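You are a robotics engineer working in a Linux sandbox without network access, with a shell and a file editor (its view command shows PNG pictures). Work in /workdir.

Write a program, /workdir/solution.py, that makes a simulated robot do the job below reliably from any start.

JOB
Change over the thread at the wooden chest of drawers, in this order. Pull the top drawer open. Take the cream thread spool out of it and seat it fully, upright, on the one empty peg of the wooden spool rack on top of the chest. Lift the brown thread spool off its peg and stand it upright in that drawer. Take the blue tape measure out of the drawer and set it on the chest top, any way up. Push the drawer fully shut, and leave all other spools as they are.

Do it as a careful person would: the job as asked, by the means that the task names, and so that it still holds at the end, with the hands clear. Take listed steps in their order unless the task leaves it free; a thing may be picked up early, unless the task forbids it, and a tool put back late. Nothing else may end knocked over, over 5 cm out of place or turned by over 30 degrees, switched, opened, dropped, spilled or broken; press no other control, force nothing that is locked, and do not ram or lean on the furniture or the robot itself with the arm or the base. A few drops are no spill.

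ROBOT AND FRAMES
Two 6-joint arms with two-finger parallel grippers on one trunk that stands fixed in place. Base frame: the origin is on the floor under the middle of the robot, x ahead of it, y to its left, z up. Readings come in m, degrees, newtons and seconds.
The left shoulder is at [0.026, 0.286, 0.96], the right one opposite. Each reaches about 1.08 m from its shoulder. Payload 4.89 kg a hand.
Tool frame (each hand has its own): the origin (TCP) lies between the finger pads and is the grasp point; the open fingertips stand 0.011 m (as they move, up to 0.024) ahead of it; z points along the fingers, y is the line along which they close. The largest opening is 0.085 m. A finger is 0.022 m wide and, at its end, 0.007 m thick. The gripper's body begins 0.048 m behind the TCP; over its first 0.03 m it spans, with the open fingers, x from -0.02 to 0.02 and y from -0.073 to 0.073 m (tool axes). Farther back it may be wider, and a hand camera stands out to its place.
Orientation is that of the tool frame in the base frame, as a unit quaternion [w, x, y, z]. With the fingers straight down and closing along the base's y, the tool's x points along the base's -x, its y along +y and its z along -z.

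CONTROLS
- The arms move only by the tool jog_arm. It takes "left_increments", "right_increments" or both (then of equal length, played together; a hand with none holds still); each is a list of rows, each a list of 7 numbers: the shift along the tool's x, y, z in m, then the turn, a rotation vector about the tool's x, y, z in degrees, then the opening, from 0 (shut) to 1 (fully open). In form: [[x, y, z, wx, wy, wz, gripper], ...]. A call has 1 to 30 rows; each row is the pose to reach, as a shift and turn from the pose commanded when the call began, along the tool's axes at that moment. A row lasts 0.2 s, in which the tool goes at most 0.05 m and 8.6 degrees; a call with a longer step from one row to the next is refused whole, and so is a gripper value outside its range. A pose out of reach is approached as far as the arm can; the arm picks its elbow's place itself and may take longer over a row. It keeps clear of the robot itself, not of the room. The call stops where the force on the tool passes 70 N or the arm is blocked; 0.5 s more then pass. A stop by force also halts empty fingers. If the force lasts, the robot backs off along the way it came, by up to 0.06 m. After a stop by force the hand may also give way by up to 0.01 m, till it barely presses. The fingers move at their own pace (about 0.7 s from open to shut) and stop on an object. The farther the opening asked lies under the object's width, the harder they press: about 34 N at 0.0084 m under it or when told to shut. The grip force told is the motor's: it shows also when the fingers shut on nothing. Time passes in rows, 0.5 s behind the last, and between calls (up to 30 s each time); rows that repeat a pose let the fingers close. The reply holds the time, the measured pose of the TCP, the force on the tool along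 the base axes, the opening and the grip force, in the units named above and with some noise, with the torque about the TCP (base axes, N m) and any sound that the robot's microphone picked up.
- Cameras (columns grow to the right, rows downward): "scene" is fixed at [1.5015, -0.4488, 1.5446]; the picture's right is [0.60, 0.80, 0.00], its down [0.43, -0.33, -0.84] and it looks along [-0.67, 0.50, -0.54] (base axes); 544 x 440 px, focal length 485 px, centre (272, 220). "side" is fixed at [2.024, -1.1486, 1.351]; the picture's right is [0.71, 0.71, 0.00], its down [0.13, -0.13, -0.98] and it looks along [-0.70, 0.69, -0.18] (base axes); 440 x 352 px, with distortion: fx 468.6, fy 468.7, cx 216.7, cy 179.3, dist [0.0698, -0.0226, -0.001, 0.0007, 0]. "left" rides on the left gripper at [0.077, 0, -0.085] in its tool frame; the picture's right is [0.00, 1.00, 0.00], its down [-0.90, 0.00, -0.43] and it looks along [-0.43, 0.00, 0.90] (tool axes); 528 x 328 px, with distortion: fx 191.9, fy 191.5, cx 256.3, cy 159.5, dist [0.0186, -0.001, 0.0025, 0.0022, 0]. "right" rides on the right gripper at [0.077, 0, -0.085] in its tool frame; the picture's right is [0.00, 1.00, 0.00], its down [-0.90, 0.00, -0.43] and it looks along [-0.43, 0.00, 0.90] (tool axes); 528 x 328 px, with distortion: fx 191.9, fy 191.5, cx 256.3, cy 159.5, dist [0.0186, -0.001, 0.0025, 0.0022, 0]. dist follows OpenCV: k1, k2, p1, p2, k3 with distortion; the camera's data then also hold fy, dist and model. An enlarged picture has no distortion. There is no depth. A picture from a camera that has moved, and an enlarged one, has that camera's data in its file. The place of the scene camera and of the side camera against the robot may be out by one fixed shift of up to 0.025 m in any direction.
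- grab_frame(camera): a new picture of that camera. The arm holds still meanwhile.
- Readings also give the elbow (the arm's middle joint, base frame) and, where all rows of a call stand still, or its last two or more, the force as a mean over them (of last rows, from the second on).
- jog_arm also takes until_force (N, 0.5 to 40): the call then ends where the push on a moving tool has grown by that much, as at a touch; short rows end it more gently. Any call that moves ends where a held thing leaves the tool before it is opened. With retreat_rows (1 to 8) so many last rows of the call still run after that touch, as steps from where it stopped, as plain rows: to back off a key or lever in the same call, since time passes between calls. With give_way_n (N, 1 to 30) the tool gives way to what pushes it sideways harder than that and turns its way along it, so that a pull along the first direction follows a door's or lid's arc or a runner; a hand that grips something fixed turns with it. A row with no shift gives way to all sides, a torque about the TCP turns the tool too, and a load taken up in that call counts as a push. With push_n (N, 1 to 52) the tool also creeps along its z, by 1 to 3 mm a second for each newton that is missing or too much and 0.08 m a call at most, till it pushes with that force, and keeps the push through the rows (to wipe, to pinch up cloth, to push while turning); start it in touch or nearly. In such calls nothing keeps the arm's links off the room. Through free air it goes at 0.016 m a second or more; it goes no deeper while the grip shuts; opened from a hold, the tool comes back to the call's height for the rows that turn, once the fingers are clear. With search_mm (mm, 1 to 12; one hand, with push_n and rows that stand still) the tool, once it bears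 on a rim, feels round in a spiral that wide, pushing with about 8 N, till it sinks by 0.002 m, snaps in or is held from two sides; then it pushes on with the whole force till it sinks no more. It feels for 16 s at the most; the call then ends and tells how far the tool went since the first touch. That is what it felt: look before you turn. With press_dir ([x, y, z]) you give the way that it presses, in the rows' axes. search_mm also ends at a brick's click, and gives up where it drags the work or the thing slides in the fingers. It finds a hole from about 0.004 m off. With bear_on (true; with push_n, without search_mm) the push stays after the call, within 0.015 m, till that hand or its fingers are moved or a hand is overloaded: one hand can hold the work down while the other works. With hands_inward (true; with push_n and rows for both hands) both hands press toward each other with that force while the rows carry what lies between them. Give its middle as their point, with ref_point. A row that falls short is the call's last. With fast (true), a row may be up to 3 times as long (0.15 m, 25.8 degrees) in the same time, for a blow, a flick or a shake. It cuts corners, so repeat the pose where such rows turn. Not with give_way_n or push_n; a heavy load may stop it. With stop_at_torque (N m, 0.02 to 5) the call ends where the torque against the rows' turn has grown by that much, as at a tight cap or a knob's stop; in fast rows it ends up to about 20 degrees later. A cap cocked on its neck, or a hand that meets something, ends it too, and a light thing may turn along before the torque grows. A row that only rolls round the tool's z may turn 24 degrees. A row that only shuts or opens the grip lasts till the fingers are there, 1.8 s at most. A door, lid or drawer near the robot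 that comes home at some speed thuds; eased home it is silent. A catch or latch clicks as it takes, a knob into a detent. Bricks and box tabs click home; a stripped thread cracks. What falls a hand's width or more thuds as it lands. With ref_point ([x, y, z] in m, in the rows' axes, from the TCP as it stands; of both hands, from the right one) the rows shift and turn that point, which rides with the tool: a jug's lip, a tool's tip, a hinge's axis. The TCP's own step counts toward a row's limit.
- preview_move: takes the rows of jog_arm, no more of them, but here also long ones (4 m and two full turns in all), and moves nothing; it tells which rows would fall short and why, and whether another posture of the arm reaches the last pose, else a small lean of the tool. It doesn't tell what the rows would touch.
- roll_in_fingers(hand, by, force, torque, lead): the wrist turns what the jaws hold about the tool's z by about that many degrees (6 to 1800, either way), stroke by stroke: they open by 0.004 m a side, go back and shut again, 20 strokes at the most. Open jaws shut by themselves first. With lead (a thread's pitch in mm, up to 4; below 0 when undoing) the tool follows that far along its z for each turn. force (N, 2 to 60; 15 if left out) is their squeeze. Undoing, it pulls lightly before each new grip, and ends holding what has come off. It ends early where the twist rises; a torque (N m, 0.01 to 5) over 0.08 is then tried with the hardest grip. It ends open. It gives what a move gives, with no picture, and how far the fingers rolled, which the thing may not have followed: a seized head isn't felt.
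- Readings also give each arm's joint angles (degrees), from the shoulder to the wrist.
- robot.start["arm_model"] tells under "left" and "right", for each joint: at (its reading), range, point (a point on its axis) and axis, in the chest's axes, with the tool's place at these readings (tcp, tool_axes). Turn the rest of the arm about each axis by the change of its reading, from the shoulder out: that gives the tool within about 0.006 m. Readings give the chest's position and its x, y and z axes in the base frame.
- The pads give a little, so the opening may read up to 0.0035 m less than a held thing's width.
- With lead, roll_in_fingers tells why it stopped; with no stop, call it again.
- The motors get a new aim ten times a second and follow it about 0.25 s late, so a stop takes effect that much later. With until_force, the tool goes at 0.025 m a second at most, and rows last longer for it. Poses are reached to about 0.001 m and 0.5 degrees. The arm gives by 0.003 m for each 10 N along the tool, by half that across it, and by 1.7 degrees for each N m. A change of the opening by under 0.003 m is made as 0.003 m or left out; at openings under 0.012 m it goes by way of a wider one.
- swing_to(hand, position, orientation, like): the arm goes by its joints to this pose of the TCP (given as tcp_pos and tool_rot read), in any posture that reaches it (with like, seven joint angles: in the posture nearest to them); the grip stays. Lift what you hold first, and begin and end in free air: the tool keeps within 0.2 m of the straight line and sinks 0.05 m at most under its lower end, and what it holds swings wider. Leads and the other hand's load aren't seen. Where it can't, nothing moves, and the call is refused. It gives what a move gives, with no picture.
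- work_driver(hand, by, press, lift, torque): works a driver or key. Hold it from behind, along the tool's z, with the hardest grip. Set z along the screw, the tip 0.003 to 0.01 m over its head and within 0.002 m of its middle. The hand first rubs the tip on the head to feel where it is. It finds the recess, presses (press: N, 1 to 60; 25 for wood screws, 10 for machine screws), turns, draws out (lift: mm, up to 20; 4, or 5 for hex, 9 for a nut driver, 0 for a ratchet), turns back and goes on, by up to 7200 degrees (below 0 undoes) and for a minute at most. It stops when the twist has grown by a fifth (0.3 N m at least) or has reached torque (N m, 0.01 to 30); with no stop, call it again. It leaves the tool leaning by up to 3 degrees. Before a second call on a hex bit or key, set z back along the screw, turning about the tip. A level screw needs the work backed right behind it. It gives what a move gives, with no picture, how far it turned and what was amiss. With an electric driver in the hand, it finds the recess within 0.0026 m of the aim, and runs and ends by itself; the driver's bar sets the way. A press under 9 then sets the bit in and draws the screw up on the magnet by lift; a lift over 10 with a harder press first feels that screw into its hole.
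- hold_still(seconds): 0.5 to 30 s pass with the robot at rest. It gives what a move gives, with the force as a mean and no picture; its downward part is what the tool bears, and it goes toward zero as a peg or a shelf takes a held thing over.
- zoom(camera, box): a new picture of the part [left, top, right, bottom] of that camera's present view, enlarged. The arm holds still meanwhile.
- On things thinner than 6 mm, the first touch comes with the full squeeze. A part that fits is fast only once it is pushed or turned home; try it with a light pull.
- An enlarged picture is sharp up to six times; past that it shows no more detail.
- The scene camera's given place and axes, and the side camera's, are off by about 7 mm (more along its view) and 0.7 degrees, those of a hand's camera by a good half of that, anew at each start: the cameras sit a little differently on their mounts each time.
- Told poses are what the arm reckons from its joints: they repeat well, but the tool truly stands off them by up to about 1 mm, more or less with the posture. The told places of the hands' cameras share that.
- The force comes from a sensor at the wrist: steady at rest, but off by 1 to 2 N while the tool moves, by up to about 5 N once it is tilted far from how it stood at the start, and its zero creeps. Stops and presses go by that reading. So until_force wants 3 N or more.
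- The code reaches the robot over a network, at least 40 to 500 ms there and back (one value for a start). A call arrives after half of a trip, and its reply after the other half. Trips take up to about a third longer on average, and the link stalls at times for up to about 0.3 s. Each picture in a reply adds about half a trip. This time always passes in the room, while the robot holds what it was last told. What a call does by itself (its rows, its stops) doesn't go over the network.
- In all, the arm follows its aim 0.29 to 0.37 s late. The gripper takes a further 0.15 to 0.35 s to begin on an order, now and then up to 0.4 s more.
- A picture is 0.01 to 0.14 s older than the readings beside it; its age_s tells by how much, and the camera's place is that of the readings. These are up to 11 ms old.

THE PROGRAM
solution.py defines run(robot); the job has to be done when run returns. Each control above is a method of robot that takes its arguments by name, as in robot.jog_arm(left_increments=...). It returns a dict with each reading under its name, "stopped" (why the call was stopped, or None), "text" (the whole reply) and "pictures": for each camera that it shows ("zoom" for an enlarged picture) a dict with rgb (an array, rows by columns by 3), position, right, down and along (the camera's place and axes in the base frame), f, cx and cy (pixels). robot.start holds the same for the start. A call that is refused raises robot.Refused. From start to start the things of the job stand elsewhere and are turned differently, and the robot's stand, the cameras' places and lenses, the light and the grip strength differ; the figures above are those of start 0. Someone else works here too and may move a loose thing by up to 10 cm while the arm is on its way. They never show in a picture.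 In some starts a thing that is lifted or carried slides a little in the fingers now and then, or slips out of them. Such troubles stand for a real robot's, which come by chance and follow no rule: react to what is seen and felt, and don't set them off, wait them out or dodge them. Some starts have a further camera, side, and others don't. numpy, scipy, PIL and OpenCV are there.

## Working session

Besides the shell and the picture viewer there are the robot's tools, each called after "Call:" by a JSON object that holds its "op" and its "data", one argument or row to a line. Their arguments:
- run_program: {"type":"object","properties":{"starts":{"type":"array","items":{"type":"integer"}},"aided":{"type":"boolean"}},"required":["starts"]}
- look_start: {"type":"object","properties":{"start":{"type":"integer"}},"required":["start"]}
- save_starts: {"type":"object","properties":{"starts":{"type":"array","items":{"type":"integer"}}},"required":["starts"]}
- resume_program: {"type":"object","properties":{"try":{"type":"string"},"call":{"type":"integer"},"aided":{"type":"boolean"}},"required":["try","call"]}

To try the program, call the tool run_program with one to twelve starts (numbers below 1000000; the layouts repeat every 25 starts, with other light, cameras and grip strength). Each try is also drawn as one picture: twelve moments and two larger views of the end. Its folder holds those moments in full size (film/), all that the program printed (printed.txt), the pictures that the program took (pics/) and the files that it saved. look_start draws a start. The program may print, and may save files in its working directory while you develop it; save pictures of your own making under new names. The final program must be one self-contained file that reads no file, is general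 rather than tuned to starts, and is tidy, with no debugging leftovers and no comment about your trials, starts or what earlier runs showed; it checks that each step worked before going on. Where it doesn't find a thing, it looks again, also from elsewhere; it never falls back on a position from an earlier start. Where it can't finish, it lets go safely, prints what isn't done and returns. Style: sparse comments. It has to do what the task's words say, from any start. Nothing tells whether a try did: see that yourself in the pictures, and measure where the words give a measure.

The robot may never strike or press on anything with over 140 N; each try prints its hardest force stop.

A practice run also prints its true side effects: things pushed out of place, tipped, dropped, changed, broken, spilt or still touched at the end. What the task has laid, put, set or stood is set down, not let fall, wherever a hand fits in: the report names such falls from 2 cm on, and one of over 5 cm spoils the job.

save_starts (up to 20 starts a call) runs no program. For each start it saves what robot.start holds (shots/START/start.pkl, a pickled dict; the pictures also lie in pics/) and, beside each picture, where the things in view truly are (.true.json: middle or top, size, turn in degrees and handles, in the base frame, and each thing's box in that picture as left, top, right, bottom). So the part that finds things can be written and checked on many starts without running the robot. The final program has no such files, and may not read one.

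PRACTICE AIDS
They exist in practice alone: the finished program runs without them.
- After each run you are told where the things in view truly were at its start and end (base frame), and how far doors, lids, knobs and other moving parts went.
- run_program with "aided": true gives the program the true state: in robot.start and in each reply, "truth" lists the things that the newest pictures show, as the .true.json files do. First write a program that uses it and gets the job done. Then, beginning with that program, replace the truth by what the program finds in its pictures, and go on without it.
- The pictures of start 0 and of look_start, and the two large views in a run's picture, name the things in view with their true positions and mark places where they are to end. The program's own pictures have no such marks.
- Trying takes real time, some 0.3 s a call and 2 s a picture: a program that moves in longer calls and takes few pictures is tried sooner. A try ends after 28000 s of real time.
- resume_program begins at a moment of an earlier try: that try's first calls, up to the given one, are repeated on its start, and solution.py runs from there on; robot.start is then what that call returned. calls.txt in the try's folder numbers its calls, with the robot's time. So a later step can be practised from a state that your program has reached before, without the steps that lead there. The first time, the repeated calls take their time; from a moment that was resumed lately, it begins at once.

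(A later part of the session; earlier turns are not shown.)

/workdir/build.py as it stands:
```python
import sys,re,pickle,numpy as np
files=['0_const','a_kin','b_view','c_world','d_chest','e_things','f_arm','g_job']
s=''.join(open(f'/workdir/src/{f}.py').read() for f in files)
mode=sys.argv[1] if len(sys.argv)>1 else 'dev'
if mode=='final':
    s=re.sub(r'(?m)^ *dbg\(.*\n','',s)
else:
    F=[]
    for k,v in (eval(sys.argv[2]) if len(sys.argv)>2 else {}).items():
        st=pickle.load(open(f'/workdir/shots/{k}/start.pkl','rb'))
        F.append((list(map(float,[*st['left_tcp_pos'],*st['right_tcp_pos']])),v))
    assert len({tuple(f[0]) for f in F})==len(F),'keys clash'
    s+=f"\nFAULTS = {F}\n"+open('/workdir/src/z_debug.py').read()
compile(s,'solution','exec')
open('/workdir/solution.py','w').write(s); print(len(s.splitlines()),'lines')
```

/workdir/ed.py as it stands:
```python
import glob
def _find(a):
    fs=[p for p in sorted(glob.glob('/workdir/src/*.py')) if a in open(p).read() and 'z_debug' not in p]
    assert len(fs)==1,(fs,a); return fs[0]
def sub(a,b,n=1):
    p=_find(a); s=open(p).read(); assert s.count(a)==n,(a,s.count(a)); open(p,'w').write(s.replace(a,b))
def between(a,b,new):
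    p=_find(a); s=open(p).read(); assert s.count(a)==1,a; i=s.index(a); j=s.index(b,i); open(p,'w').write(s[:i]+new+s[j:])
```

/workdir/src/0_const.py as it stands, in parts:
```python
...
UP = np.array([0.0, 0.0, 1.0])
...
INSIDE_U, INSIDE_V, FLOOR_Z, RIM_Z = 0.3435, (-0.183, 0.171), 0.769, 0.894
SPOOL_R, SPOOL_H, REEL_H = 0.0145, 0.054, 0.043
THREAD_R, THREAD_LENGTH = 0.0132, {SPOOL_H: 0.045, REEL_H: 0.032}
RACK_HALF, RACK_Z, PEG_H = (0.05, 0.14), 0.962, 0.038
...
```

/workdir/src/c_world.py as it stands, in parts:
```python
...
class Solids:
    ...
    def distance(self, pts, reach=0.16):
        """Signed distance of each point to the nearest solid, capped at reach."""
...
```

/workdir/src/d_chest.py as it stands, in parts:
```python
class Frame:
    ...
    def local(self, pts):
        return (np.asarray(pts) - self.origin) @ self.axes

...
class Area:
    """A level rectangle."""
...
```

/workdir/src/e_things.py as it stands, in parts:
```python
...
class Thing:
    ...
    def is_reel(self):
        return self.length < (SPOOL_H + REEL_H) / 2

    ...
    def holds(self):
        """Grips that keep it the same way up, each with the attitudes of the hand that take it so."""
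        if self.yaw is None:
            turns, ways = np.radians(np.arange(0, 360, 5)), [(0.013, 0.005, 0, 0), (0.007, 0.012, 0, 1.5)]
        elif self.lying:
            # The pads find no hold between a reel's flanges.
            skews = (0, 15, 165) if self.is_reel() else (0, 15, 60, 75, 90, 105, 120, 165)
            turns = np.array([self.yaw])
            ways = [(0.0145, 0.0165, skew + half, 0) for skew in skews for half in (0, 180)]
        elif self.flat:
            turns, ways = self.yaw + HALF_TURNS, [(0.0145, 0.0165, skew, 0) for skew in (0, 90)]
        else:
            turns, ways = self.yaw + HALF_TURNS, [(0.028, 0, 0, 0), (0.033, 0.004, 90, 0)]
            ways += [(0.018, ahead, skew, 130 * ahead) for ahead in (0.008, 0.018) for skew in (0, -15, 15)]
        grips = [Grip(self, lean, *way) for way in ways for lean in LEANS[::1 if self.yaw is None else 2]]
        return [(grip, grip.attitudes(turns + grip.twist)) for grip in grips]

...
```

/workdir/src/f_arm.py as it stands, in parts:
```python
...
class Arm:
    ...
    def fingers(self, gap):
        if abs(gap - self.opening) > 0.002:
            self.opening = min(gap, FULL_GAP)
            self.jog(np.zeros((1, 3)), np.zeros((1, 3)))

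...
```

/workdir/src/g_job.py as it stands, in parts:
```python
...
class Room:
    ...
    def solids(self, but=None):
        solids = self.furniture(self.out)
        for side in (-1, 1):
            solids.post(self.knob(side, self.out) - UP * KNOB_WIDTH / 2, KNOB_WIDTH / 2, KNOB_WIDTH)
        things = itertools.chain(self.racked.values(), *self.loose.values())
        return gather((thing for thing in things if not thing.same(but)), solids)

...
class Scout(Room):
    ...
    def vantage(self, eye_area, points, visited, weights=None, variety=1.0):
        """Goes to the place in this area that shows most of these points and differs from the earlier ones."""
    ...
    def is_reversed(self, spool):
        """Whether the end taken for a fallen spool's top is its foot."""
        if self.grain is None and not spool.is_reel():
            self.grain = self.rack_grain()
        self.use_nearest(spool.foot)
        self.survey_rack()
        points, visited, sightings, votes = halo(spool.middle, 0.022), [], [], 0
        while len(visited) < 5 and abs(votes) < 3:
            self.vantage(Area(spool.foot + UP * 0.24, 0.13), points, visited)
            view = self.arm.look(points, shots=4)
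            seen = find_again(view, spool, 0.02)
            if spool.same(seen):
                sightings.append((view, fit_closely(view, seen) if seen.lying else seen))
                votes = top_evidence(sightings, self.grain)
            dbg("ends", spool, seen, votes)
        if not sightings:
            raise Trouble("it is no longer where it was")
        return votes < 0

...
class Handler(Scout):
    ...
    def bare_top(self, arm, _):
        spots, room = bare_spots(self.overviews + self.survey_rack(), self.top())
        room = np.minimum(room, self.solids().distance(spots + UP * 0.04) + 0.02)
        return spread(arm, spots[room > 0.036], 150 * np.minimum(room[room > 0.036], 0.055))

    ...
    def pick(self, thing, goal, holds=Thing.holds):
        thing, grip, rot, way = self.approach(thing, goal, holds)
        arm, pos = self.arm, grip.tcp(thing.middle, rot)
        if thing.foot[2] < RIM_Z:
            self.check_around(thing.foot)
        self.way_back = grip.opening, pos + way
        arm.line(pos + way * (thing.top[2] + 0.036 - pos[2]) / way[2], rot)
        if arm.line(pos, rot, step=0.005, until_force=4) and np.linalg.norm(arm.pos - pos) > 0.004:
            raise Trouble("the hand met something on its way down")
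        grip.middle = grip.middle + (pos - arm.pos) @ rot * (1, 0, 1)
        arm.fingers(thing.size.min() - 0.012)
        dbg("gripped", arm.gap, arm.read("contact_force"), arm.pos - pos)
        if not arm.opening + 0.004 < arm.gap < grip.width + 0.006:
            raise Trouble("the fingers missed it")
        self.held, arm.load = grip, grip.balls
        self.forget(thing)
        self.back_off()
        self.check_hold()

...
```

```bash
cd /workdir && for r in 038_start0 038_start2 038_start7; do echo == $r; grep -anE "gripped|TROUBLE|INJECTED|plan |again|placed|strayed" runs/$r/log.txt | cut -c1-200 | tail -32; done
```

```text
== 038_start0
125:[55 133 227] plan -11.9178 right -10 [0.0024 0.     0.0188] [ 0.1113  0.1333 -0.9848] False
131:[59 156 256] again T([0.7433 0.0142 0.769 ],h0.0540,c[0.75 0.69 0.55]) T([0.7435 0.0136 0.769 ],h0.0540,c[0.75 0.69 0.55])
136:[63 163 267] gripped 0.0269 [-0.1 -0.5  0.6] [-0.0006  0.      0.0001]
141:[65 168 276] TROUBLE the right arm was stopped: stopped in row 7 (right hand): the held thing left the tool; the commanded pose is now the measured one 
242:[135 256 472] plan -31.8751 right -20 [0.     0.     0.0165] [ 0.2142  0.2666 -0.9397] True
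250:[139 286 507] again T([0.8822 0.0455 0.769 ],h0.0290,yaw36.1,c[0.75 0.69 0.55]) T([0.8818 0.0462 0.769 ],h0.0290,yaw34.7,c[0.75 0.69 0.55])
255:[143 294 519] gripped 0.0588 [-0.5 -0.5  0.5] [ 0.0008  0.0001 -0.0001]
268:[151 317 564] placed T([ 0.7294 -0.0006  0.769 ],h0.0290,yaw-195.1,c[0.75 0.69 0.55]) T([ 0.7315 -0.0007  0.769 ],h0.0290,yaw149.0,c[0.75 0.69 0.55])
277:[158 328 584] TROUBLE it is out of the hands' reach 
331:[178 366 696] plan -13.9885 right 10 [0.     0.     0.0165] [-0.1501  0.0873 -0.9848] False
337:[181 391 726] again T([ 0.7309 -0.0015  0.769 ],h0.0290,yaw149.7,c[0.75 0.69 0.55]) T([ 0.7313 -0.0019  0.769 ],h0.0290,yaw151.3,c[0.75 0.69 0.55])
342:[185 398 738] gripped 0.0541 [ 0.2 -0.7  0.5] [ 0.0001 -0.0001  0.0002]
354:[192 419 785] placed T([0.6097 0.1302 0.95  ],h0.0290,yaw164.9,c[0.75 0.69 0.55]) T([0.6112 0.1301 0.95  ],h0.0290,yaw164.9,c[0.75 0.69 0.55])
363:[198 425 800] plan -11.8640 left 65 [-0.0063  0.      0.0205] [ 0.1093  0.4082 -0.9063] False
369:[201 433 809] again T([0.6112 0.1301 0.95  ],h0.0290,yaw164.9,c[0.75 0.69 0.55]) T([0.6106 0.1287 0.95  ],h0.0290,yaw168.4,c[0.75 0.69 0.55])
373:[204 440 818] gripped 0.0269 [1.6 0.  0.4] [-0.0005  0.0004  0.0011]
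384:[211 456 844] placed T([0.6097 0.1302 0.95  ],h0.0540,c[0.75 0.69 0.55]) T([0.6106 0.1294 0.95  ],h0.0540,c[0.75 0.69 0.55])
385:[211 456 859] plan -9.0583 left 0 [0.    0.    0.019] [ 0.  0. -1.] False
389:[213 476 879] again T([0.6106 0.1294 0.95  ],h0.0540,c[0.75 0.69 0.55]) T([0.6103 0.1287 0.95  ],h0.0540,c[0.75 0.69 0.55])
393:[216 482 888] gripped 0.0292 [ 1.  -0.4  0.9] [-0.0002 -0.0002  0.0004]
399:[219 487 900] rack again F(0.7000,0.2116,0.10) F(0.7003,0.2091,-0.22) [1 6 2 7 3 8] 6
430:[232 513 973] plan -8.4015 left 15 [-0.0036  0.      0.0185] [ 0.2244 -0.1289 -0.9659] False
435:[235 526 993] again T([0.7235 0.3139 0.962 ],h0.0540,c[0.26 0.17 0.11]) T([0.7233 0.314  0.962 ],h0.0540,c[0.26 0.17 0.11])
439:[238 532 1006] gripped 0.0279 [ 0.9 -0.4 -0.7] [0.     0.0001 0.0006]
452:[247 552 1061] placed T([ 0.6512 -0.1004  0.769 ],h0.0540,c[0.26 0.17 0.11]) T([ 0.6507 -0.1007  0.769 ],h0.0540,c[0.26 0.17 0.11])
453:[247 552 1066] plan -2.2604 right 20 [-0.0053  0.      0.0226] [ 0.2756 -0.2026 -0.9397] False
461:[251 567 1095] again T([ 0.7946 -0.1688  0.769 ],h0.0670,yaw158.6) T([ 0.7951 -0.1688  0.769 ],h0.0670,yaw157.8)
466:[255 575 1111] gripped 0.0320 [-0.1  1.4  2.3] [-0.      0.0007  0.0008]
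478:[262 590 1154] placed T([0.7997 0.1297 0.95  ],h0.0670,yaw14.9) T([0.8001 0.1299 0.95  ],h0.0670,yaw375.5)
532:[282 619 1229] TROUBLE it is out of the hands' reach 
== 038_start2
78:[34 95 168] plan -8.7127 left -5 [0.0012 0.     0.0189] [ 0.015   0.0859 -0.9962] False
83:[37 111 186] again T([0.7979 0.3944 0.769 ],h0.0540,c[0.75 0.69 0.55]) T([0.7994 0.3944 0.769 ],h0.0540,c[0.75 0.69 0.55])
88:[41 120 198] gripped 0.0292 [0.  0.  0.4] [0.0001 0.0001 0.0003]
94:[44 126 212] rack again F(0.9620,0.2405,225.13) F(0.9631,0.2412,225.15) [5 6 2 7 8 4 9] 6
124:[56 153 255] plan -11.1125 left -40 [0.0129 0.     0.0273] [-0.4552  0.4539 -0.766 ] False
129:[59 164 267] again T([1.0204 0.1503 0.962 ],h0.0540,c[0.29 0.19 0.13]) T([1.0216 0.1516 0.962 ],h0.0540,c[0.29 0.19 0.13])
133:[62 171 277] gripped 0.0292 [0.1 0.6 2.2] [-0.0002  0.0001 -0.0005]
145:[70 193 314] placed T([0.4938 0.1001 0.769 ],h0.0540,c[0.29 0.19 0.13]) T([0.4948 0.1009 0.769 ],h0.0540,c[0.29 0.19 0.13])
146:[70 193 318] plan 1.1003 left 20 [-0.0053  0.      0.0226] [-0.1979 -0.2789 -0.9397] False
152:[73 202 330] again T([0.7482 0.4905 0.769 ],h0.0670,yaw99.6) T([0.7488 0.4917 0.769 ],h0.0670,yaw99.1)
157:[77 211 342] gripped 0.0320 [ 1.1 -1.2 -0.5] [-0.      0.0003 -0.0002]
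169:[84 230 373] placed T([0.8338 0.2265 0.95  ],h0.0670,yaw29.9) T([0.8345 0.2267 0.95  ],h0.0670,yaw29.4)
211:[98 262 422] plan -18.3301 left 40 [0.     0.     0.0165] [ 0.7402 -0.1972 -0.6428] False
216:[101 274 435] again T([0.6343 0.3565 0.769 ],h0.0430,c[0.31 0.25 0.39]) T([0.6321 0.3556 0.769 ],h0.0430,c[0.31 0.25 0.39])
221:[105 283 448] TROUBLE the left arm was stopped: stopped in row 1 (left hand): the held thing left the tool; the commanded pose is now the measured one 
== 038_start7
461:[222 529 947] gripped 0.0476 [-0.4  0.5  1.5] [-0.     -0.0005  0.0002]
474:[230 553 1015] placed T([0.6919 0.4392 0.769 ],h0.0290,yaw-465.1,c[0.59 0.34 0.2 ]) T([0.6881 0.4264 0.769 ],h0.0290,yaw254.6,c[0.59 0.34 0.2 ])
507:[257 583 1096] plan -11.3117 left 60 [-0.0013  0.      0.0183] [ 0.2478 -0.4343 -0.866 ] False
514:[261 597 1123] again T([0.6881 0.4264 0.769 ],h0.0290,yaw254.6,c[0.59 0.34 0.2 ]) T([0.689  0.4245 0.769 ],h0.0290,yaw249.8,c[0.59 0.34 0.2 ])
519:[265 605 1141] gripped 0.0172 [-1.2  0.7  1.1] [-0.0001 -0.0001 -0.0002]
520:[265 605 1141] TROUBLE the fingers missed it 
568:[283 632 1212] strayed T([0.7043 0.4272 0.769 ],h0.0440,c[0.59 0.34 0.2 ])
601:[309 667 1318] plan -12.5834 left 0 [0.     0.     0.0165] [ 0.  0. -1.] False
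607:[312 687 1339] again T([0.6912 0.4249 0.769 ],h0.0290,yaw72.0,c[0.59 0.34 0.2 ]) T([0.6914 0.424  0.769 ],h0.0290,yaw72.1,c[0.59 0.34 0.2 ])
612:[316 695 1352] gripped 0.0432 [-0.3  0.5  1.3] [-0.0003  0.0002  0.    ]
625:[324 719 1395] placed T([0.6492 0.2554 0.769 ],h0.0290,yaw14.9,c[0.59 0.34 0.2 ]) T([0.6505 0.2556 0.769 ],h0.0290,yaw14.4,c[0.59 0.34 0.2 ])
639:[335 730 1417] TROUBLE it is out of the hands' reach 
691:[355 771 1482] strayed T([0.7043 0.4272 0.769 ],h0.0440,c[0.59 0.34 0.2 ])
711:[370 789 1526] plan -12.4072 left 0 [0.     0.     0.0165] [ 0.  0. -1.] False
717:[373 806 1544] again T([0.651  0.2563 0.769 ],h0.0290,yaw194.3,c[0.59 0.34 0.2 ]) T([0.652  0.2563 0.769 ],h0.0290,yaw194.7,c[0.59 0.34 0.2 ])
722:[377 814 1556] gripped 0.0432 [0.5 0.  1.2] [0.0003 0.0002 0.0006]
727:[379 824 1575] TROUBLE the left arm was stopped: stopped in row 8 (left hand): the held thing left the tool; the commanded pose is now the measured one 
773:[396 850 1620] strayed T([0.7043 0.4272 0.769 ],h0.0440,c[0.59 0.34 0.2 ])
794:[412 875 1662] plan -10.6110 left 60 [-0.0013  0.      0.0183] [-0.3546 -0.3525 -0.866 ] False
800:[415 883 1672] again T([0.6905 0.4158 0.769 ],h0.0290,yaw179.8,c[0.59 0.34 0.2 ]) T([0.6911 0.4153 0.769 ],h0.0290,yaw180.2,c[0.59 0.34 0.2 ])
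805:[419 890 1683] gripped 0.0163 [-2.3  0.1  1.1] [-0.0004  0.0002 -0.0003]
806:[419 890 1683] TROUBLE the fingers missed it 
855:[438 927 1740] strayed T([0.7043 0.4272 0.769 ],h0.0440,c[0.59 0.34 0.2 ])
882:[459 953 1792] plan -10.4988 left 60 [-0.0013  0.      0.0183] [-0.3542 -0.3529 -0.866 ] False
888:[462 961 1801] again T([0.6905 0.4127 0.769 ],h0.0290,yaw179.8,c[0.59 0.34 0.2 ]) T([0.691  0.4118 0.769 ],h0.0290,yaw184.4,c[0.59 0.34 0.2 ])
893:[466 968 1812] gripped 0.0172 [-2.4  0.2  0.8] [-0.      0.      0.0003]
894:[466 968 1812] TROUBLE the fingers missed it 
942:[484 996 1864] strayed T([0.7043 0.4272 0.769 ],h0.0440,c[0.59 0.34 0.2 ])
962:[499 1014 1904] plan -10.4539 left 60 [-0.0013  0.      0.0183] [-0.3344 -0.3717 -0.866 ] False
968:[502 1021 1914] again T([0.6906 0.4099 0.769 ],h0.0290,yaw183.0,c[0.59 0.34 0.2 ]) T([0.6914 0.4089 0.769 ],h0.0290,yaw188.1,c[0.59 0.34 0.2 ])
973:[506 1029 1924] gripped 0.0177 [-2.3  0.1  1.2] [ 0.0002 -0.0001  0.0004]
974:[506 1029 1924] TROUBLE the fingers missed it 
```

```bash
cd /workdir && grep -anE "gripped|TROUBLE|INJECTED|plan |placed|strayed" runs/038_start3/log.txt | cut -c1-190 | tail -24; sed -n '/^\[26[0-5] /p' runs/038_start7/log.txt | cut -c1-200; sed -n 260,267p runs/038_start7/calls.txt; grep -anE "gripped|TROUBLE|INJECTED" runs/038_start7/log.txt | cut -c1-190 | head -12
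```

```text
78:[34 93 171] plan -9.0505 left -5 [0.0012 0.     0.0189] [ 0.0872 -0.0002 -0.9962] False
88:[41 120 202] gripped 0.0289 [-0.3  0.3  0.6] [ 0.0003 -0.0001 -0.0003]
90:[42 123 207] TROUBLE the left arm was stopped: stopped in row 10 (left hand): the held thing left the tool; the commanded pose is now the measured one 
176:[100 209 374] plan -9.0660 left -5 [0.0012 0.     0.0189] [-0.0872  0.0002 -0.9962] False
186:[107 232 401] gripped 0.0163 [0.3 0.2 0.5] [-0.0004 -0.     -0.0002]
187:[107 232 401] TROUBLE the fingers missed it 
245:[132 287 517] plan -9.0913 left 15 [-0.0036  0.      0.0185] [-0.1986 -0.166  -0.9659] False
255:[139 312 549] gripped 0.0266 [0.2 0.  0.5] [0.0002 0.0002 0.0003]
292:[155 351 630] plan -11.0209 left -40 [0.0129 0.     0.0273] [-0.4536  0.4555 -0.766 ] False
301:[161 370 657] gripped 0.0292 [-0.6  0.2  2. ] [ 0.0006  0.0001 -0.0004]
314:[170 394 707] placed T([0.564 0.17  0.769],h0.0540,c[0.31 0.2  0.12]) T([0.5648 0.1711 0.769 ],h0.0540,c[0.31 0.2  0.12])
315:[170 394 713] plan 0.1227 left -20 [0.0053 0.     0.0226] [ 0.1261  0.3179 -0.9397] False
326:[177 413 739] gripped 0.0318 [-0.3  0.8  1.8] [0.0003 0.0006 0.0003]
338:[184 432 772] placed T([0.8329 0.2268 0.95  ],h0.0670,yaw-164.9) T([0.8331 0.2263 0.95  ],h0.0670,yaw192.9)
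385:[200 461 820] plan -18.7181 left 45 [0.     0.     0.0165] [ 0.6415  0.2975 -0.7071] False
395:[207 480 840] gripped 0.0166 [-0.4  2.2  1.7] [-0.0003  0.0003 -0.0001]
396:[207 480 840] TROUBLE the fingers missed it 
[260 597 1121]  jog left 21 [0.6983 0.4233 0.9241] [-0.7  1.2  0.5] 0.0393 {} None
[261 597 1123]  view 84 400
[261 597 1123] lyingfit [0.689  0.4245 1.218 ] [0.8197 0.7299 0.7703 0.8602]
[261 597 1123] again T([0.6881 0.4264 0.769 ],h0.0290,yaw254.6,c[0.59 0.34 0.2 ]) T([0.689  0.4245 0.769 ],h0.0290,yaw249.8,c[0.59 0.34 0.2 ])
[262 597 1126]  view 85 251
[263 600 1131]  jog left 7 [0.6984 0.4231 0.8344] [-0.9  1.   0.8] 0.0393 {} None
[264 603 1137]  jog left 10 [0.6983 0.4222 0.7984] [-0.8  0.8  0.7] 0.0393 {'until_force': 4} None
[265 605 1141]  jog left 1 [0.6982 0.4222 0.7985] [-1.2  0.7  1.1] 0.0172 {} None
[265 605 1141] gripped 0.0172 [-1.2  0.7  1.1] [-0.0001 -0.0001 -0.0002]
[265 605 1141] TROUBLE the fingers missed it 
260 597.2 s jog_arm
261 597.3 s zoom
262 598.1 s zoom
263 600.5 s jog_arm
264 603.3 s jog_arm
265 604.9 s jog_arm
266 606.2 s jog_arm
267 609.2 s jog_arm
96:[46 117 203] gripped 0.0281 [ 0.7 -0.6  0.9] [-0.0001  0.0001 -0.0002]
165:[68 180 348] gripped 0.0292 [-1.1 -0.6  0.5] [-0.     -0.     -0.0002]
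189:[83 214 404] gripped 0.0320 [-2.7  0.1  2.4] [ 0.0002 -0.0001  0.0006]
259:[114 277 511] gripped 0.0264 [-4.5 -0.6  0.9] [-0.0002 -0.0007 -0.0001]
273:[122 296 541] TROUBLE it does not stand where it was set down 
365:[173 384 706] gripped 0.0269 [2.7 0.8 1.4] [-0.0006  0.0003 -0.0002]
387:[187 424 777] gripped 0.0275 [1.9 1.3 1.4] [-0.0003  0.0002  0.0003]
392:[189 432 790] TROUBLE the left arm was stopped: stopped in row 17 (left hand): the held thing left the tool; the commanded pose is now the measured one 
461:[222 529 947] gripped 0.0476 [-0.4  0.5  1.5] [-0.     -0.0005  0.0002]
519:[265 605 1141] gripped 0.0172 [-1.2  0.7  1.1] [-0.0001 -0.0001 -0.0002]
520:[265 605 1141] TROUBLE the fingers missed it 
612:[316 695 1352] gripped 0.0432 [-0.3  0.5  1.3] [-0.0003  0.0002  0.    ]
```

```bash
cd /workdir && sed -n '/^\[\(4[0-2]\|9[0-9]\|10[0-8]\|13[0-9]\) /p' runs/038_start3/log.txt | grep -av " view \| route " | cut -c1-190 | head -50; cat > solution.py <<'E'
import numpy as np
def run(robot):
    for g in (0.024, 0.017, 0.013, 0.008, 0.0):
        r = robot.jog_arm(left_increments=[[0, 0, 0, 0, 0, 0, g / 0.085]] * 4)
        print(g, r["left_finger_gap"], r["left_finger_force"], r["left_contact_force"], r["stopped"])
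        robot.zoom(camera="left", box=[160, 120, 360, 244])
    r = robot.jog_arm(left_increments=[[0, 0, -0.01 * k, 0, 0, 0, 0] for k in range(1, 8)])
    print(r["left_finger_gap"], r["stopped"])
    robot.zoom(camera="left", box=[160, 120, 360, 244])
E
```

```text
[40 118 200]  jog left 11 [0.6912 0.3694 0.8148] [0.  0.4 0.3] 0.0381 {'until_force': 4} None
[41 120 202]  jog left 1 [0.6912 0.3695 0.8147] [-0.3  0.3  0.6] 0.0289 {} None
[41 120 202] gripped 0.0289 [-0.3  0.3  0.6] [ 0.0003 -0.0001 -0.0003]
[42 123 207]  jog left 11 [0.6911 0.3695 0.931 ] [-0.4  0.3  0. ] 0.0170 {} stopped in row 10 (left hand): the held thing left the tool; the commanded pose is now the measured one
[42 123 207] TROUBLE the left arm was stopped: stopped in row 10 (left hand): the held thing left the tool; the commanded pose is now the measured one 
[90 194 343] vantage left [-0.1514 -0.3658  1.009 ] 8.2706
[91 203 351]  jog left 19 [0.7303 0.3864 0.903 ] [-0.3  0.7  0.4] 0.0851 {} None
[95 203 356] ends T([0.6917 0.3695 0.769 ],h0.0540,c[0.75 0.69 0.55]) T([0.6913 0.369  0.769 ],h0.0540,c[0.75 0.69 0.55]) 0.0000
[95 203 357] vantage left [ 0.0324 -0.3662  1.009 ] 10.9015
[96 209 360]  jog left 12 [0.6117 0.1912 0.917 ] [ 0.4 -0.1  0.4] 0.0851 {} None
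[100 209 367] ends T([0.6917 0.3695 0.769 ],h0.0540,c[0.75 0.69 0.55]) T([0.6903 0.3699 0.769 ],h0.0540,c[0.75 0.69 0.55]) 5.3805
[100 209 374] plan -9.0660 left -5 [0.0012 0.     0.0189] [-0.0872  0.0002 -0.9962] False
[101 220 383]  jog left 1 [0.6117 0.191  0.9173] [0.4 0.3 0. ] 0.0385 {} None
[102 224 388]  jog left 15 [0.6908 0.3701 0.9399] [-0.4 -0.3  0.2] 0.0385 {} None
[103 224 390] again T([0.6917 0.3695 0.769 ],h0.0540,c[0.75 0.69 0.55]) T([0.6914 0.3692 0.769 ],h0.0540,c[0.75 0.69 0.55])
[105 227 395]  jog left 7 [0.6908 0.3689 0.8593] [0.  0.1 0.6] 0.0385 {} None
[106 231 399]  jog left 11 [0.6908 0.369  0.8148] [0.4 0.  0.6] 0.0385 {'until_force': 4} None
[107 232 401]  jog left 1 [0.6908 0.369  0.8148] [0.3 0.2 0.5] 0.0163 {} None
[107 232 401] gripped 0.0163 [0.3 0.2 0.5] [-0.0004 -0.     -0.0002]
[107 232 401] TROUBLE the fingers missed it 
[108 234 403]  jog left 1 [0.6908 0.369  0.8148] [0.5 0.  0.6] 0.0385 {} None
[132 287 506] ends T([0.6061 0.4102 0.769 ],h0.0540,c[0.75 0.69 0.55]) T([0.6052 0.4093 0.769 ],h0.0540,c[0.75 0.69 0.55]) 8.9011
[132 287 517] plan -9.0913 left 15 [-0.0036  0.      0.0185] [-0.1986 -0.166  -0.9659] False
[133 301 531]  jog left 1 [0.7425 0.4552 0.9163] [0.2 0.3 0.2] 0.0381 {} None
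[134 303 535]  jog left 7 [0.6053 0.4095 0.9397] [ 0.4 -0.8 -0.2] 0.0381 {} None
[135 303 536] again T([0.6061 0.4102 0.769 ],h0.0540,c[0.75 0.69 0.55]) T([0.6063 0.4095 0.769 ],h0.0540,c[0.75 0.69 0.55])
[137 307 542]  jog left 7 [0.6061 0.4089 0.8591] [0.9 0.1 0.5] 0.0381 {} None
[138 310 547]  jog left 11 [0.6063 0.4088 0.815 ] [0.3 0.2 0.5] 0.0381 {'until_force': 4} None
[139 312 549]  jog left 1 [0.6063 0.4088 0.8151] [0.2 0.  0.5] 0.0266 {} None
[139 312 549] gripped 0.0266 [0.2 0.  0.5] [0.0002 0.0002 0.0003]
```

Call:
{"op": "resume_program", "data": {
  "try": "038_start7",
  "call": 264
}}

```text
start 7: the program ran to its end; ended at 616 s after 12 calls; force stops 0; side effects: silk reel tipped; silk reel was pushed out of place; silk reel is still touched; picture: runs/041_start7/film.png
truly, at the start (base frame, m): top notions chest drawer middle [0.797, 0.051, 0.81], slid to 0.0 (shut 0.0, open 0.343); free peg top [0.904, 0.33, 0.962], turned -135.0 degrees; thread spool middle [1.019, 0.151, 0.989], turned -135.0 degrees; notions chest top top [0.845, 0.004, 0.95], turned -135.0 degrees; measuring jug middle [0.704, -0.138, 1.022], turned -135.0 degrees
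truly, at the end (base frame, m): top notions chest drawer middle [0.555, 0.294, 0.81], slid to 0.343 (shut 0.0, open 0.343); thread spool middle [0.908, 0.331, 0.989], turned -11.0 degrees; free peg top [0.907, 0.33, 0.962], turned -135.0 degrees; thread spool middle [0.564, 0.171, 0.796], turned 105.0 degrees; top notions chest drawer inside top [0.598, 0.25, 0.769], turned -135.0 degrees; tape measure middle [0.833, 0.226, 0.983], turned 15.0 degrees; notions chest top top [0.845, 0.004, 0.95], turned -135.0 degrees; silk reel middle [0.724, 0.413, 0.844], turned -109.0 degrees; silk reel middle [0.634, 0.356, 0.791], turned 135.0 degrees; silk reel middle [0.563, 0.286, 0.791], turned 135.0 degrees; thread spool middle [0.875, 0.299, 0.989], turned -136.0 degrees; thread spool middle [0.912, 0.262, 0.989], turned -135.0 degrees; thread spool middle [0.944, 0.294, 0.989], turned -135.0 degrees; spool rack middle [0.964, 0.24, 0.975], turned -135.0 degrees; thread spool middle [0.948, 0.225, 0.989], turned -135.0 degrees; silk reel middle [0.492, 0.215, 0.791], turned 135.0 degrees
truly, parts that move: top notions chest drawer slides from 0 (shut) to 343 (open) mm: 0 at the start, 0 to 343 on the way, 343 at the end; second notions chest drawer slides from 0 (shut) to 343 (open) mm: 0 at the start, 0 to 0 on the way, 0 at the end
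0.024 0.0245 0.4 [-1.1, 1.1, 1.4] None
0.017 0.0168 1.1 [-0.9, 0.8, 1.3] None
0.013 0.0163 17.3 [-0.8, 0.9, 1.2] None
0.008 0.0163 40.8 [-0.9, 0.7, 1.2] None
0.0 0.0163 40.4 [-0.7, 1.0, 1.1] None
0.0163 None
```

```bash
cd /workdir && sed -n '400,730p' runs/038_start7/log.txt | grep -avE " view | route | jog |vantage|tapefit|^    [0-9]:|lyingfit|hidden" | cut -c1-200; echo; sed -n '478,533p' runs/038_start0/log.txt | grep -avE " view | route | jog |vantage|tapefit|^    [0-9]:|lyingfit|hidden" | cut -c1-200; sed -n '150,277p' runs/038_start0/log.txt | grep -aE "ends|plan|bring|placed|TROUBLE" | cut -c1-200
```

```text
[198 451 817] rack F(0.9649,0.2413,224.46) [0.7262 0.7497 0.7103] 
[208 477 853] survey 
    T([0.6332 0.3567 0.769 ],h0.0428,c[0.29 0.22 0.38])
    T([0.5626 0.286  0.769 ],h0.0429,c[0.64 0.56 0.21])
    T([0.492  0.2151 0.769 ],h0.0428,c[0.25 0.39 0.4 ])
    T([0.5641 0.1712 0.769 ],h0.0539,c[0.31 0.21 0.15])
    T([0.4211 0.1444 0.769 ],h0.0428,c[0.65 0.42 0.49])
[208 477 853] strayed T([0.7043 0.4272 0.769 ],h0.0440,c[0.59 0.34 0.2 ])
[214 493 876] ends T([0.6899 0.5123 0.769 ],h0.0290,yaw178.7,c[0.59 0.34 0.2 ]) T([0.6906 0.5124 0.769 ],h0.0290,yaw179.7,c[0.59 0.34 0.2 ]) -3.1212
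[214 493 893] plan -14.4301 left -10 [0.     0.     0.0165] [ 0.0836 -0.1522 -0.9848] False
[218 520 934] again T([0.6899 0.5123 0.769 ],h0.0290,yaw358.7,c[0.59 0.34 0.2 ]) T([0.6897 0.5124 0.769 ],h0.0290,yaw361.7,c[0.59 0.34 0.2 ])
[222 529 947] gripped 0.0476 [-0.4  0.5  1.5] [-0.     -0.0005  0.0002]
[223 532 963] bring [-0.2    -0.4155  0.769 ] -6.0479 [-0.1504 -0.0868 -0.9848]
[227 549 1003] lowered [ 0.0001 -0.0001  0.0027] [-1.1 -0.8  1.1]
[230 553 1015] placed T([0.6919 0.4392 0.769 ],h0.0290,yaw-465.1,c[0.59 0.34 0.2 ]) T([0.6881 0.4264 0.769 ],h0.0290,yaw254.6,c[0.59 0.34 0.2 ])
[236 559 1032] ends T([0.6881 0.4264 0.769 ],h0.0290,yaw254.6,c[0.59 0.34 0.2 ]) T([0.6876 0.4238 0.769 ],h0.0290,yaw255.5,c[0.59 0.34 0.2 ]) 0.0
[242 570 1054] ends T([0.6881 0.4264 0.769 ],h0.0290,yaw254.6,c[0.59 0.34 0.2 ]) T([0.6885 0.424  0.769 ],h0.0290,yaw261.4,c[0.59 0.34 0.2 ]) -0.0660
[247 575 1070] ends T([0.6881 0.4264 0.769 ],h0.0290,yaw254.6,c[0.59 0.34 0.2 ]) T([0.6881 0.4261 0.769 ],h0.0290,yaw254.9,c[0.59 0.34 0.2 ]) -0.0660
[252 579 1082] ends T([0.6881 0.4264 0.769 ],h0.0290,yaw254.6,c[0.59 0.34 0.2 ]) T([0.6874 0.4248 0.769 ],h0.0290,yaw254.6,c[0.59 0.34 0.2 ]) 1.4364
[257 583 1095] ends T([0.6881 0.4264 0.769 ],h0.0290,yaw254.6,c[0.59 0.34 0.2 ]) T([0.6877 0.4248 0.769 ],h0.0290,yaw254.3,c[0.59 0.34 0.2 ]) 4.6382
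[257 583 1096] plan -11.3117 left 60 [-0.0013  0.      0.0183] [ 0.2478 -0.4343 -0.866 ] False
[261 597 1123] again T([0.6881 0.4264 0.769 ],h0.0290,yaw254.6,c[0.59 0.34 0.2 ]) T([0.689  0.4245 0.769 ],h0.0290,yaw249.8,c[0.59 0.34 0.2 ])
[265 605 1141] gripped 0.0172 [-1.2  0.7  1.1] [-0.0001 -0.0001 -0.0002]
[265 605 1141] TROUBLE the fingers missed it 
[274 618 1175] rack F(0.9647,0.2417,224.60) [0.7456 0.7612 0.7251] 
[283 632 1212] survey 
    T([0.6335 0.3566 0.769 ],h0.0431,c[0.32 0.28 0.39])
    T([0.563  0.2858 0.769 ],h0.0428,c[0.65 0.56 0.28])
    T([0.4923 0.2149 0.769 ],h0.0427,c[0.21 0.39 0.41])
    T([0.5645 0.1709 0.769 ],h0.0538,c[0.3  0.22 0.17])
    T([0.4213 0.1437 0.769 ],h0.0423,c[0.64 0.42 0.49])
[283 632 1212] strayed T([0.7043 0.4272 0.769 ],h0.0440,c[0.59 0.34 0.2 ])
[288 640 1235] ends T([0.6912 0.4249 0.769 ],h0.0290,yaw72.0,c[0.59 0.34 0.2 ]) T([0.6909 0.4241 0.769 ],h0.0290,yaw72.5,c[0.59 0.34 0.2 ]) -0.2867
[294 649 1258] ends T([0.6912 0.4249 0.769 ],h0.0290,yaw72.0,c[0.59 0.34 0.2 ]) T([0.6926 0.4248 0.769 ],h0.0290,yaw73.3,c[0.59 0.34 0.2 ]) 0.1685
[299 655 1273] ends T([0.6912 0.4249 0.769 ],h0.0290,yaw72.0,c[0.59 0.34 0.2 ]) T([0.6925 0.4246 0.769 ],h0.0290,yaw65.7,c[0.59 0.34 0.2 ]) 0.1685
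[304 660 1288] ends T([0.6912 0.4249 0.769 ],h0.0290,yaw72.0,c[0.59 0.34 0.2 ]) T([0.6913 0.4241 0.769 ],h0.0290,yaw71.6,c[0.59 0.34 0.2 ]) 0.1685
[309 667 1303] ends T([0.6912 0.4249 0.769 ],h0.0290,yaw72.0,c[0.59 0.34 0.2 ]) T([0.6916 0.4234 0.769 ],h0.0290,yaw72.8,c[0.59 0.34 0.2 ]) 0.1685
[309 667 1318] plan -12.5834 left 0 [0.     0.     0.0165] [ 0.  0. -1.] False
[312 687 1339] again T([0.6912 0.4249 0.769 ],h0.0290,yaw72.0,c[0.59 0.34 0.2 ]) T([0.6914 0.424  0.769 ],h0.0290,yaw72.1,c[0.59 0.34 0.2 ])
[316 695 1352] gripped 0.0432 [-0.3  0.5  1.3] [-0.0003  0.0002  0.    ]
[317 698 1363] bring [-0.04   -0.3155  0.769 ] -5.9099 [ 0.  0. -1.]
[321 714 1388] lowered [ 0.0003 -0.      0.    ] [ 0.  -0.3  1.9]
[324 719 1395] placed T([0.6492 0.2554 0.769 ],h0.0290,yaw14.9,c[0.59 0.34 0.2 ]) T([0.6505 0.2556 0.769 ],h0.0290,yaw14.4,c[0.59 0.34 0.2 ])
[330 725 1407] ends T([0.6505 0.2556 0.769 ],h0.0290,yaw14.4,c[0.59 0.34 0.2 ]) T([0.6507 0.2559 0.769 ],h0.0290,yaw14.6,c[0.59 0.34 0.2 ]) 0.1417
[335 730 1416] ends T([0.6505 0.2556 0.769 ],h0.0290,yaw14.4,c[0.59 0.34 0.2 ]) T([0.6513 0.2564 0.769 ],h0.0290,yaw9.1,c[0.59 0.34 0.2 ]) -3.7102
[335 730 1417] TROUBLE it is out of the hands' reach 
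[345 749 1450] rack F(0.9644,0.2412,224.62) [0.7262 0.7555 0.7177] 
[355 771 1482] survey 
    T([0.6337 0.3562 0.769 ],h0.0438,c[0.3  0.23 0.39])
    T([0.5632 0.2855 0.769 ],h0.0436,c[0.66 0.57 0.29])
    T([0.4927 0.2149 0.769 ],h0.0439,c[0.2 0.4 0.4])
    T([0.4228 0.1445 0.769 ],h0.0446,c[0.67 0.44 0.51])
    T([0.5646 0.1708 0.769 ],h0.0546,c[0.3  0.22 0.17])
[355 771 1482] strayed T([0.7043 0.4272 0.769 ],h0.0440,c[0.59 0.34 0.2 ])
[360 779 1497] ends T([0.651  0.2563 0.769 ],h0.0290,yaw194.3,c[0.59 0.34 0.2 ]) T([0.6509 0.2553 0.769 ],h0.0290,yaw194.6,c[0.59 0.34 0.2 ]) 0.1557
[365 784 1505] ends T([0.651  0.2563 0.769 ],h0.0290,yaw194.3,c[0.59 0.34 0.2 ]) T([0.6515 0.2561 0.769 ],h0.0290,yaw193.6,c[0.59 0.34 0.2 ]) 2.0423
[370 789 1514] ends T([0.651  0.2563 0.769 ],h0.0290,yaw194.3,c[0.59 0.34 0.2 ]) T([0.6518 0.2568 0.769 ],h0.0290,yaw190.2,c[0.59 0.34 0.2 ]) 7.0878
[370 789 1526] plan -12.4072 left 0 [0.     0.     0.0165] [ 0.  0. -1.] False
[373 806 1544] again T([0.651  0.2563 0.769 ],h0.0290,yaw194.3,c[0.59 0.34 0.2 ]) T([0.652  0.2563 0.769 ],h0.0290,yaw194.7,c[0.59 0.34 0.2 ])
[377 814 1556] gripped 0.0432 [0.5 0.  1.2] [0.0003 0.0002 0.0006]
[378 817 1565] bring [-0.2    -0.4155  0.769 ] -5.5407 [ 0.  0. -1.]
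[379 824 1575] TROUBLE the left arm was stopped: stopped in row 8 (left hand): the held thing left the tool; the commanded pose is now the measured one 

[262 590 1154] placed T([0.7997 0.1297 0.95  ],h0.0670,yaw14.9) T([0.8001 0.1299 0.95  ],h0.0670,yaw375.5)
[270 606 1191] rack F(0.7000,0.2112,-0.04) [0.8666 0.8651 0.8065] 
[282 619 1228] survey 
    T([ 0.75   -0.1037  0.769 ],h0.0441,c[0.63 0.4  0.26])
    T([ 0.8496 -0.1032  0.769 ],h0.0446,c[0.3  0.26 0.36])
    T([ 0.9492 -0.1029  0.769 ],h0.0445,c[0.54 0.46 0.2 ])
    T([ 1.0486 -0.1025  0.769 ],h0.0447,c[0.16 0.3  0.31])
    T([ 1.1479 -0.1021  0.769 ],h0.0449,c[0.5  0.33 0.38])
    T([ 0.6513 -0.1003  0.769 ],h0.0563,c[0.36 0.27 0.22])
[282 619 1229] TROUBLE it is out of the hands' reach 
[135 256 451] ends T([0.8822 0.0455 0.769 ],h0.0290,yaw36.1,c[0.75 0.69 0.55]) T([0.8851 0.0439 0.769 ],h0.0290,yaw36.2,c[0.75 0.69 0.55]) 11.3172
[135 256 472] plan -31.8751 right -20 [0.     0.     0.0165] [ 0.2142  0.2666 -0.9397] True
[144 297 529] bring [-0.22   -0.2955  0.769 ] -10.1960 [-0.3304  0.0885 -0.9397]
[151 317 564] placed T([ 0.7294 -0.0006  0.769 ],h0.0290,yaw-195.1,c[0.75 0.69 0.55]) T([ 0.7315 -0.0007  0.769 ],h0.0290,yaw149.0,c[0.75 0.69 0.55])
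[158 328 584] ends T([ 0.7315 -0.0007  0.769 ],h0.0290,yaw149.0,c[0.75 0.69 0.55]) T([ 0.729  -0.0007  0.769 ],h0.0290,yaw148.6,c[0.75 0.69 0.55]) 12.1815
[158 328 584] TROUBLE it is out of the hands' reach 
```

```bash
cd /workdir && cat > e24.py <<'E'
from ed import *
sub('SPOOL_R, SPOOL_H, REEL_H = 0.0145, 0.054, 0.043','SPOOL_R, SPOOL_H, REEL_H, REEL_CORE = 0.0145, 0.054, 0.043, 0.016')
sub('''            # The pads find no hold between a reel's flanges.
            skews = (0, 15, 165) if self.is_reel() else (0, 15, 60, 75, 90, 105, 120, 165)
            turns = np.array([self.yaw])
''','''            turns, skews = np.array([self.yaw]), (0, 15, 60, 75, 90, 105, 120, 165)
''')
sub('''        arm.fingers(thing.size.min() - 0.012)''','''        arm.fingers((REEL_CORE if thing.is_reel() else thing.size.min()) - 0.012)''')
sub('''        while len(visited) < 5 and abs(votes) < 3:
            self.vantage(Area(spool.foot + UP * 0.24, 0.13), points, visited)
''','''        above = spool.foot + UP * 0.24
        eyes = Area(above, (0.06, 0.21), spool.yaw) if spool.is_reel() else Area(above, 0.13)
        while len(visited) < 5 and abs(votes) < 3:
            self.vantage(eyes, points, visited)
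''')
sub('''        room = np.minimum(room, self.solids().distance(spots + UP * 0.04) + 0.02)
''','''        off_rack = np.max(np.abs(self.rack.local(spots)[:, :2]) - RACK_HALF, 1)
        room = np.min([room, off_rack, self.solids().distance(spots + UP * 0.04) + 0.02], 0)
''')
E
python3 e24.py && python3 build.py dev "{0:[('reel',-0.1,0.03,0.07)],2:[('reel',0.0,-0.03,0.08)],3:[('reel',-0.1,0.05,-0.06)],8:[('reel',-0.2,0.02,0.08)]}"
```

```text
1947 lines
```

Call:
{"op": "run_program", "data": {
  "starts": [0,2,3,8]
}}

```text
start 0: the program ran to its end; ended at 351 s after 122 calls; force stops 0; side effects: none; picture: runs/042_start0/film.png
truly, at the start (base frame, m): top notions chest drawer middle [0.95, 0.228, 0.81], slid to 0.0 (shut 0.0, open 0.343); free peg top [0.677, 0.106, 0.962], turned 0.0 degrees; thread spool middle [0.723, 0.314, 0.989], turned 0.0 degrees; notions chest top top [0.95, 0.295, 0.95], turned 0.0 degrees; thread spool middle [0.677, 0.21, 0.989], turned 0.0 degrees; thread spool middle [0.677, 0.158, 0.989], turned 0.0 degrees; thread spool middle [0.677, 0.262, 0.989], turned 0.0 degrees; thread spool middle [0.677, 0.314, 0.989], turned 0.0 degrees; thread spool middle [0.723, 0.21, 0.989], turned 0.0 degrees; thread spool middle [0.723, 0.158, 0.989], turned 0.0 degrees; thread spool middle [0.723, 0.262, 0.989], turned 0.0 degrees; thread spool middle [0.723, 0.106, 0.989], turned 0.0 degrees; spool rack middle [0.7, 0.21, 0.975], turned 0.0 degrees
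truly, at the end (base frame, m): top notions chest drawer middle [0.95, 0.228, 0.81], slid to -0.0 (shut 0.0, open 0.343); thread spool middle [0.678, 0.106, 0.989], turned -12.0 degrees; free peg top [0.677, 0.106, 0.962], turned 0.0 degrees; thread spool middle [0.653, 0.242, 0.796], turned -52.0 degrees; tape measure middle [0.602, 0.12, 0.983], turned 165.0 degrees; notions chest top top [0.95, 0.295, 0.95], turned 0.0 degrees; thread spool middle [0.677, 0.21, 0.989], turned 0.0 degrees; thread spool middle [0.677, 0.158, 0.989], turned 0.0 degrees; thread spool middle [0.677, 0.262, 0.989], turned 0.0 degrees; thread spool middle [0.677, 0.314, 0.989], turned 0.0 degrees; thread spool middle [0.723, 0.21, 0.989], turned 0.0 degrees; thread spool middle [0.723, 0.158, 0.989], turned 0.0 degrees; thread spool middle [0.723, 0.262, 0.989], turned 0.0 degrees; spool rack middle [0.7, 0.21, 0.975], turned 0.0 degrees; thread spool middle [0.723, 0.106, 0.989], turned 0.0 degrees
truly, parts that move: top notions chest drawer slides from 0 (shut) to 343 (open) mm: 0 at the start, 0 to 343 on the way, -0 at the end; second notions chest drawer slides from 0 (shut) to 343 (open) mm: 0 at the start, 0 to 0 on the way, 0 at the end
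Done.

start 2: the program ran to its end; ended at 305 s after 98 calls; force stops 0; side effects: none; picture: runs/042_start2/film.png
truly, at the start (base frame, m): top notions chest drawer middle [0.797, 0.051, 0.81], slid to 0.0 (shut 0.0, open 0.343); free peg top [0.904, 0.33, 0.962], turned -135.0 degrees; thread spool middle [1.019, 0.151, 0.989], turned -135.0 degrees; notions chest top top [0.845, 0.004, 0.95], turned -135.0 degrees; measuring jug middle [0.704, -0.138, 1.022], turned -135.0 degrees
truly, at the end (base frame, m): top notions chest drawer middle [0.797, 0.051, 0.81], slid to 0.0 (shut 0.0, open 0.343); thread spool middle [0.905, 0.329, 0.989], turned 2.0 degrees; free peg top [0.904, 0.33, 0.962], turned -135.0 degrees; thread spool middle [0.806, -0.07, 0.796], turned 105.0 degrees; tape measure middle [0.82, 0.227, 0.983], turned 30.0 degrees; notions chest top top [0.845, 0.004, 0.95], turned -135.0 degrees; measuring jug middle [0.704, -0.138, 1.022], turned -135.0 degrees
truly, parts that move: top notions chest drawer slides from 0 (shut) to 343 (open) mm: 0 at the start, 0 to 343 on the way, 0 at the end; second notions chest drawer slides from 0 (shut) to 343 (open) mm: 0 at the start, 0 to 0 on the way, 0 at the end
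Done.

start 3: the program ran to its end; ended at 1026 s after 347 calls; force stops 0; side effects: silk reel tipped; silk reel was pushed out of place; picture: runs/042_start3/film.png
truly, at the start (base frame, m): top notions chest drawer middle [0.797, 0.051, 0.81], slid to 0.0 (shut 0.0, open 0.343); free peg top [0.904, 0.33, 0.962], turned -135.0 degrees; thread spool middle [1.019, 0.151, 0.989], turned -135.0 degrees; notions chest top top [0.845, 0.004, 0.95], turned -135.0 degrees; measuring jug middle [0.704, -0.138, 1.022], turned -135.0 degrees
truly, at the end (base frame, m): top notions chest drawer middle [0.797, 0.051, 0.81], slid to 0.0 (shut 0.0, open 0.343); thread spool middle [0.905, 0.33, 0.989], turned -178.0 degrees; free peg top [0.904, 0.33, 0.962], turned -135.0 degrees; thread spool middle [0.821, -0.059, 0.796], turned 105.0 degrees; tape measure middle [0.621, 0.012, 0.983], turned 90.0 degrees; notions chest top top [0.845, 0.004, 0.95], turned -135.0 degrees; measuring jug middle [0.704, -0.138, 1.022], turned -135.0 degrees
truly, parts that move: top notions chest drawer slides from 0 (shut) to 343 (open) mm: 0 at the start, 0 to 343 on the way, 0 at the end; second notions chest drawer slides from 0 (shut) to 343 (open) mm: 0 at the start, 0 to 0 on the way, 0 at the end
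lay out tape: the left arm was stopped: stopped in row 8 (left hand): the held thing left the tool; the commanded pose is now the measured one
tidy drawer: the left arm was stopped: stopped in row 7 (left hand): the held thing left the tool; the commanded pose is now the measured one
tidy drawer: the spool was not found
tidy drawer: the spool was not found
tidy drawer: it is no longer where it was
tidy drawer: the spool was not found
tidy drawer: the spool was not found
tidy drawer: the spool was not found
tidy drawer: the spool was not found
Not done: put right what a fall may have upset in the drawer

start 8: the program ran to its end; ended at 496 s after 201 calls; force stops 0; side effects: none; picture: runs/042_start8/film.png
truly, at the start (base frame, m): top notions chest drawer middle [1.0, 0.228, 0.81], slid to 0.0 (shut 0.0, open 0.343); free peg top [0.727, 0.106, 0.962], turned 0.0 degrees; thread spool middle [0.773, 0.314, 0.989], turned 0.0 degrees; notions chest top top [1.0, 0.295, 0.95], turned 0.0 degrees; thread spool middle [0.727, 0.21, 0.989], turned 0.0 degrees; thread spool middle [0.727, 0.262, 0.989], turned 0.0 degrees; thread spool middle [0.727, 0.158, 0.989], turned 0.0 degrees; thread spool middle [0.727, 0.314, 0.989], turned 0.0 degrees; thread spool middle [0.773, 0.21, 0.989], turned 0.0 degrees; thread spool middle [0.773, 0.262, 0.989], turned 0.0 degrees; spool rack middle [0.75, 0.21, 0.975], turned 0.0 degrees; thread spool middle [0.773, 0.158, 0.989], turned 0.0 degrees; thread spool middle [0.773, 0.106, 0.989], turned 0.0 degrees
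truly, at the end (base frame, m): top notions chest drawer middle [1.0, 0.228, 0.81], slid to -0.0 (shut 0.0, open 0.343); thread spool middle [0.727, 0.106, 0.989], turned -48.0 degrees; free peg top [0.727, 0.106, 0.962], turned 0.0 degrees; thread spool middle [0.704, 0.242, 0.796], turned -52.0 degrees; tape measure middle [0.652, 0.12, 0.983], turned -120.0 degrees; notions chest top top [1.0, 0.295, 0.95], turned 0.0 degrees; thread spool middle [0.727, 0.21, 0.989], turned 0.0 degrees; thread spool middle [0.727, 0.262, 0.989], turned 0.0 degrees; thread spool middle [0.727, 0.158, 0.989], turned 0.0 degrees; thread spool middle [0.727, 0.314, 0.989], turned 0.0 degrees; thread spool middle [0.773, 0.21, 0.989], turned 0.0 degrees; thread spool middle [0.773, 0.262, 0.989], turned 0.0 degrees; spool rack middle [0.75, 0.21, 0.975], turned 0.0 degrees; thread spool middle [0.773, 0.158, 0.989], turned 0.0 degrees; thread spool middle [0.773, 0.106, 0.989], turned 0.0 degrees
truly, parts that move: top notions chest drawer slides from 0 (shut) to 343 (open) mm: 0 at the start, 0 to 343 on the way, -0 at the end; second notions chest drawer slides from 0 (shut) to 343 (open) mm: 0 at the start, 0 to 0 on the way, 0 at the end
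lay out tape: the right arm was stopped: stopped in row 8 (right hand): the held thing left the tool; the commanded pose is now the measured one
tidy drawer: it is out of the hands' reach
tidy drawer: the spool was not found
Done.
```

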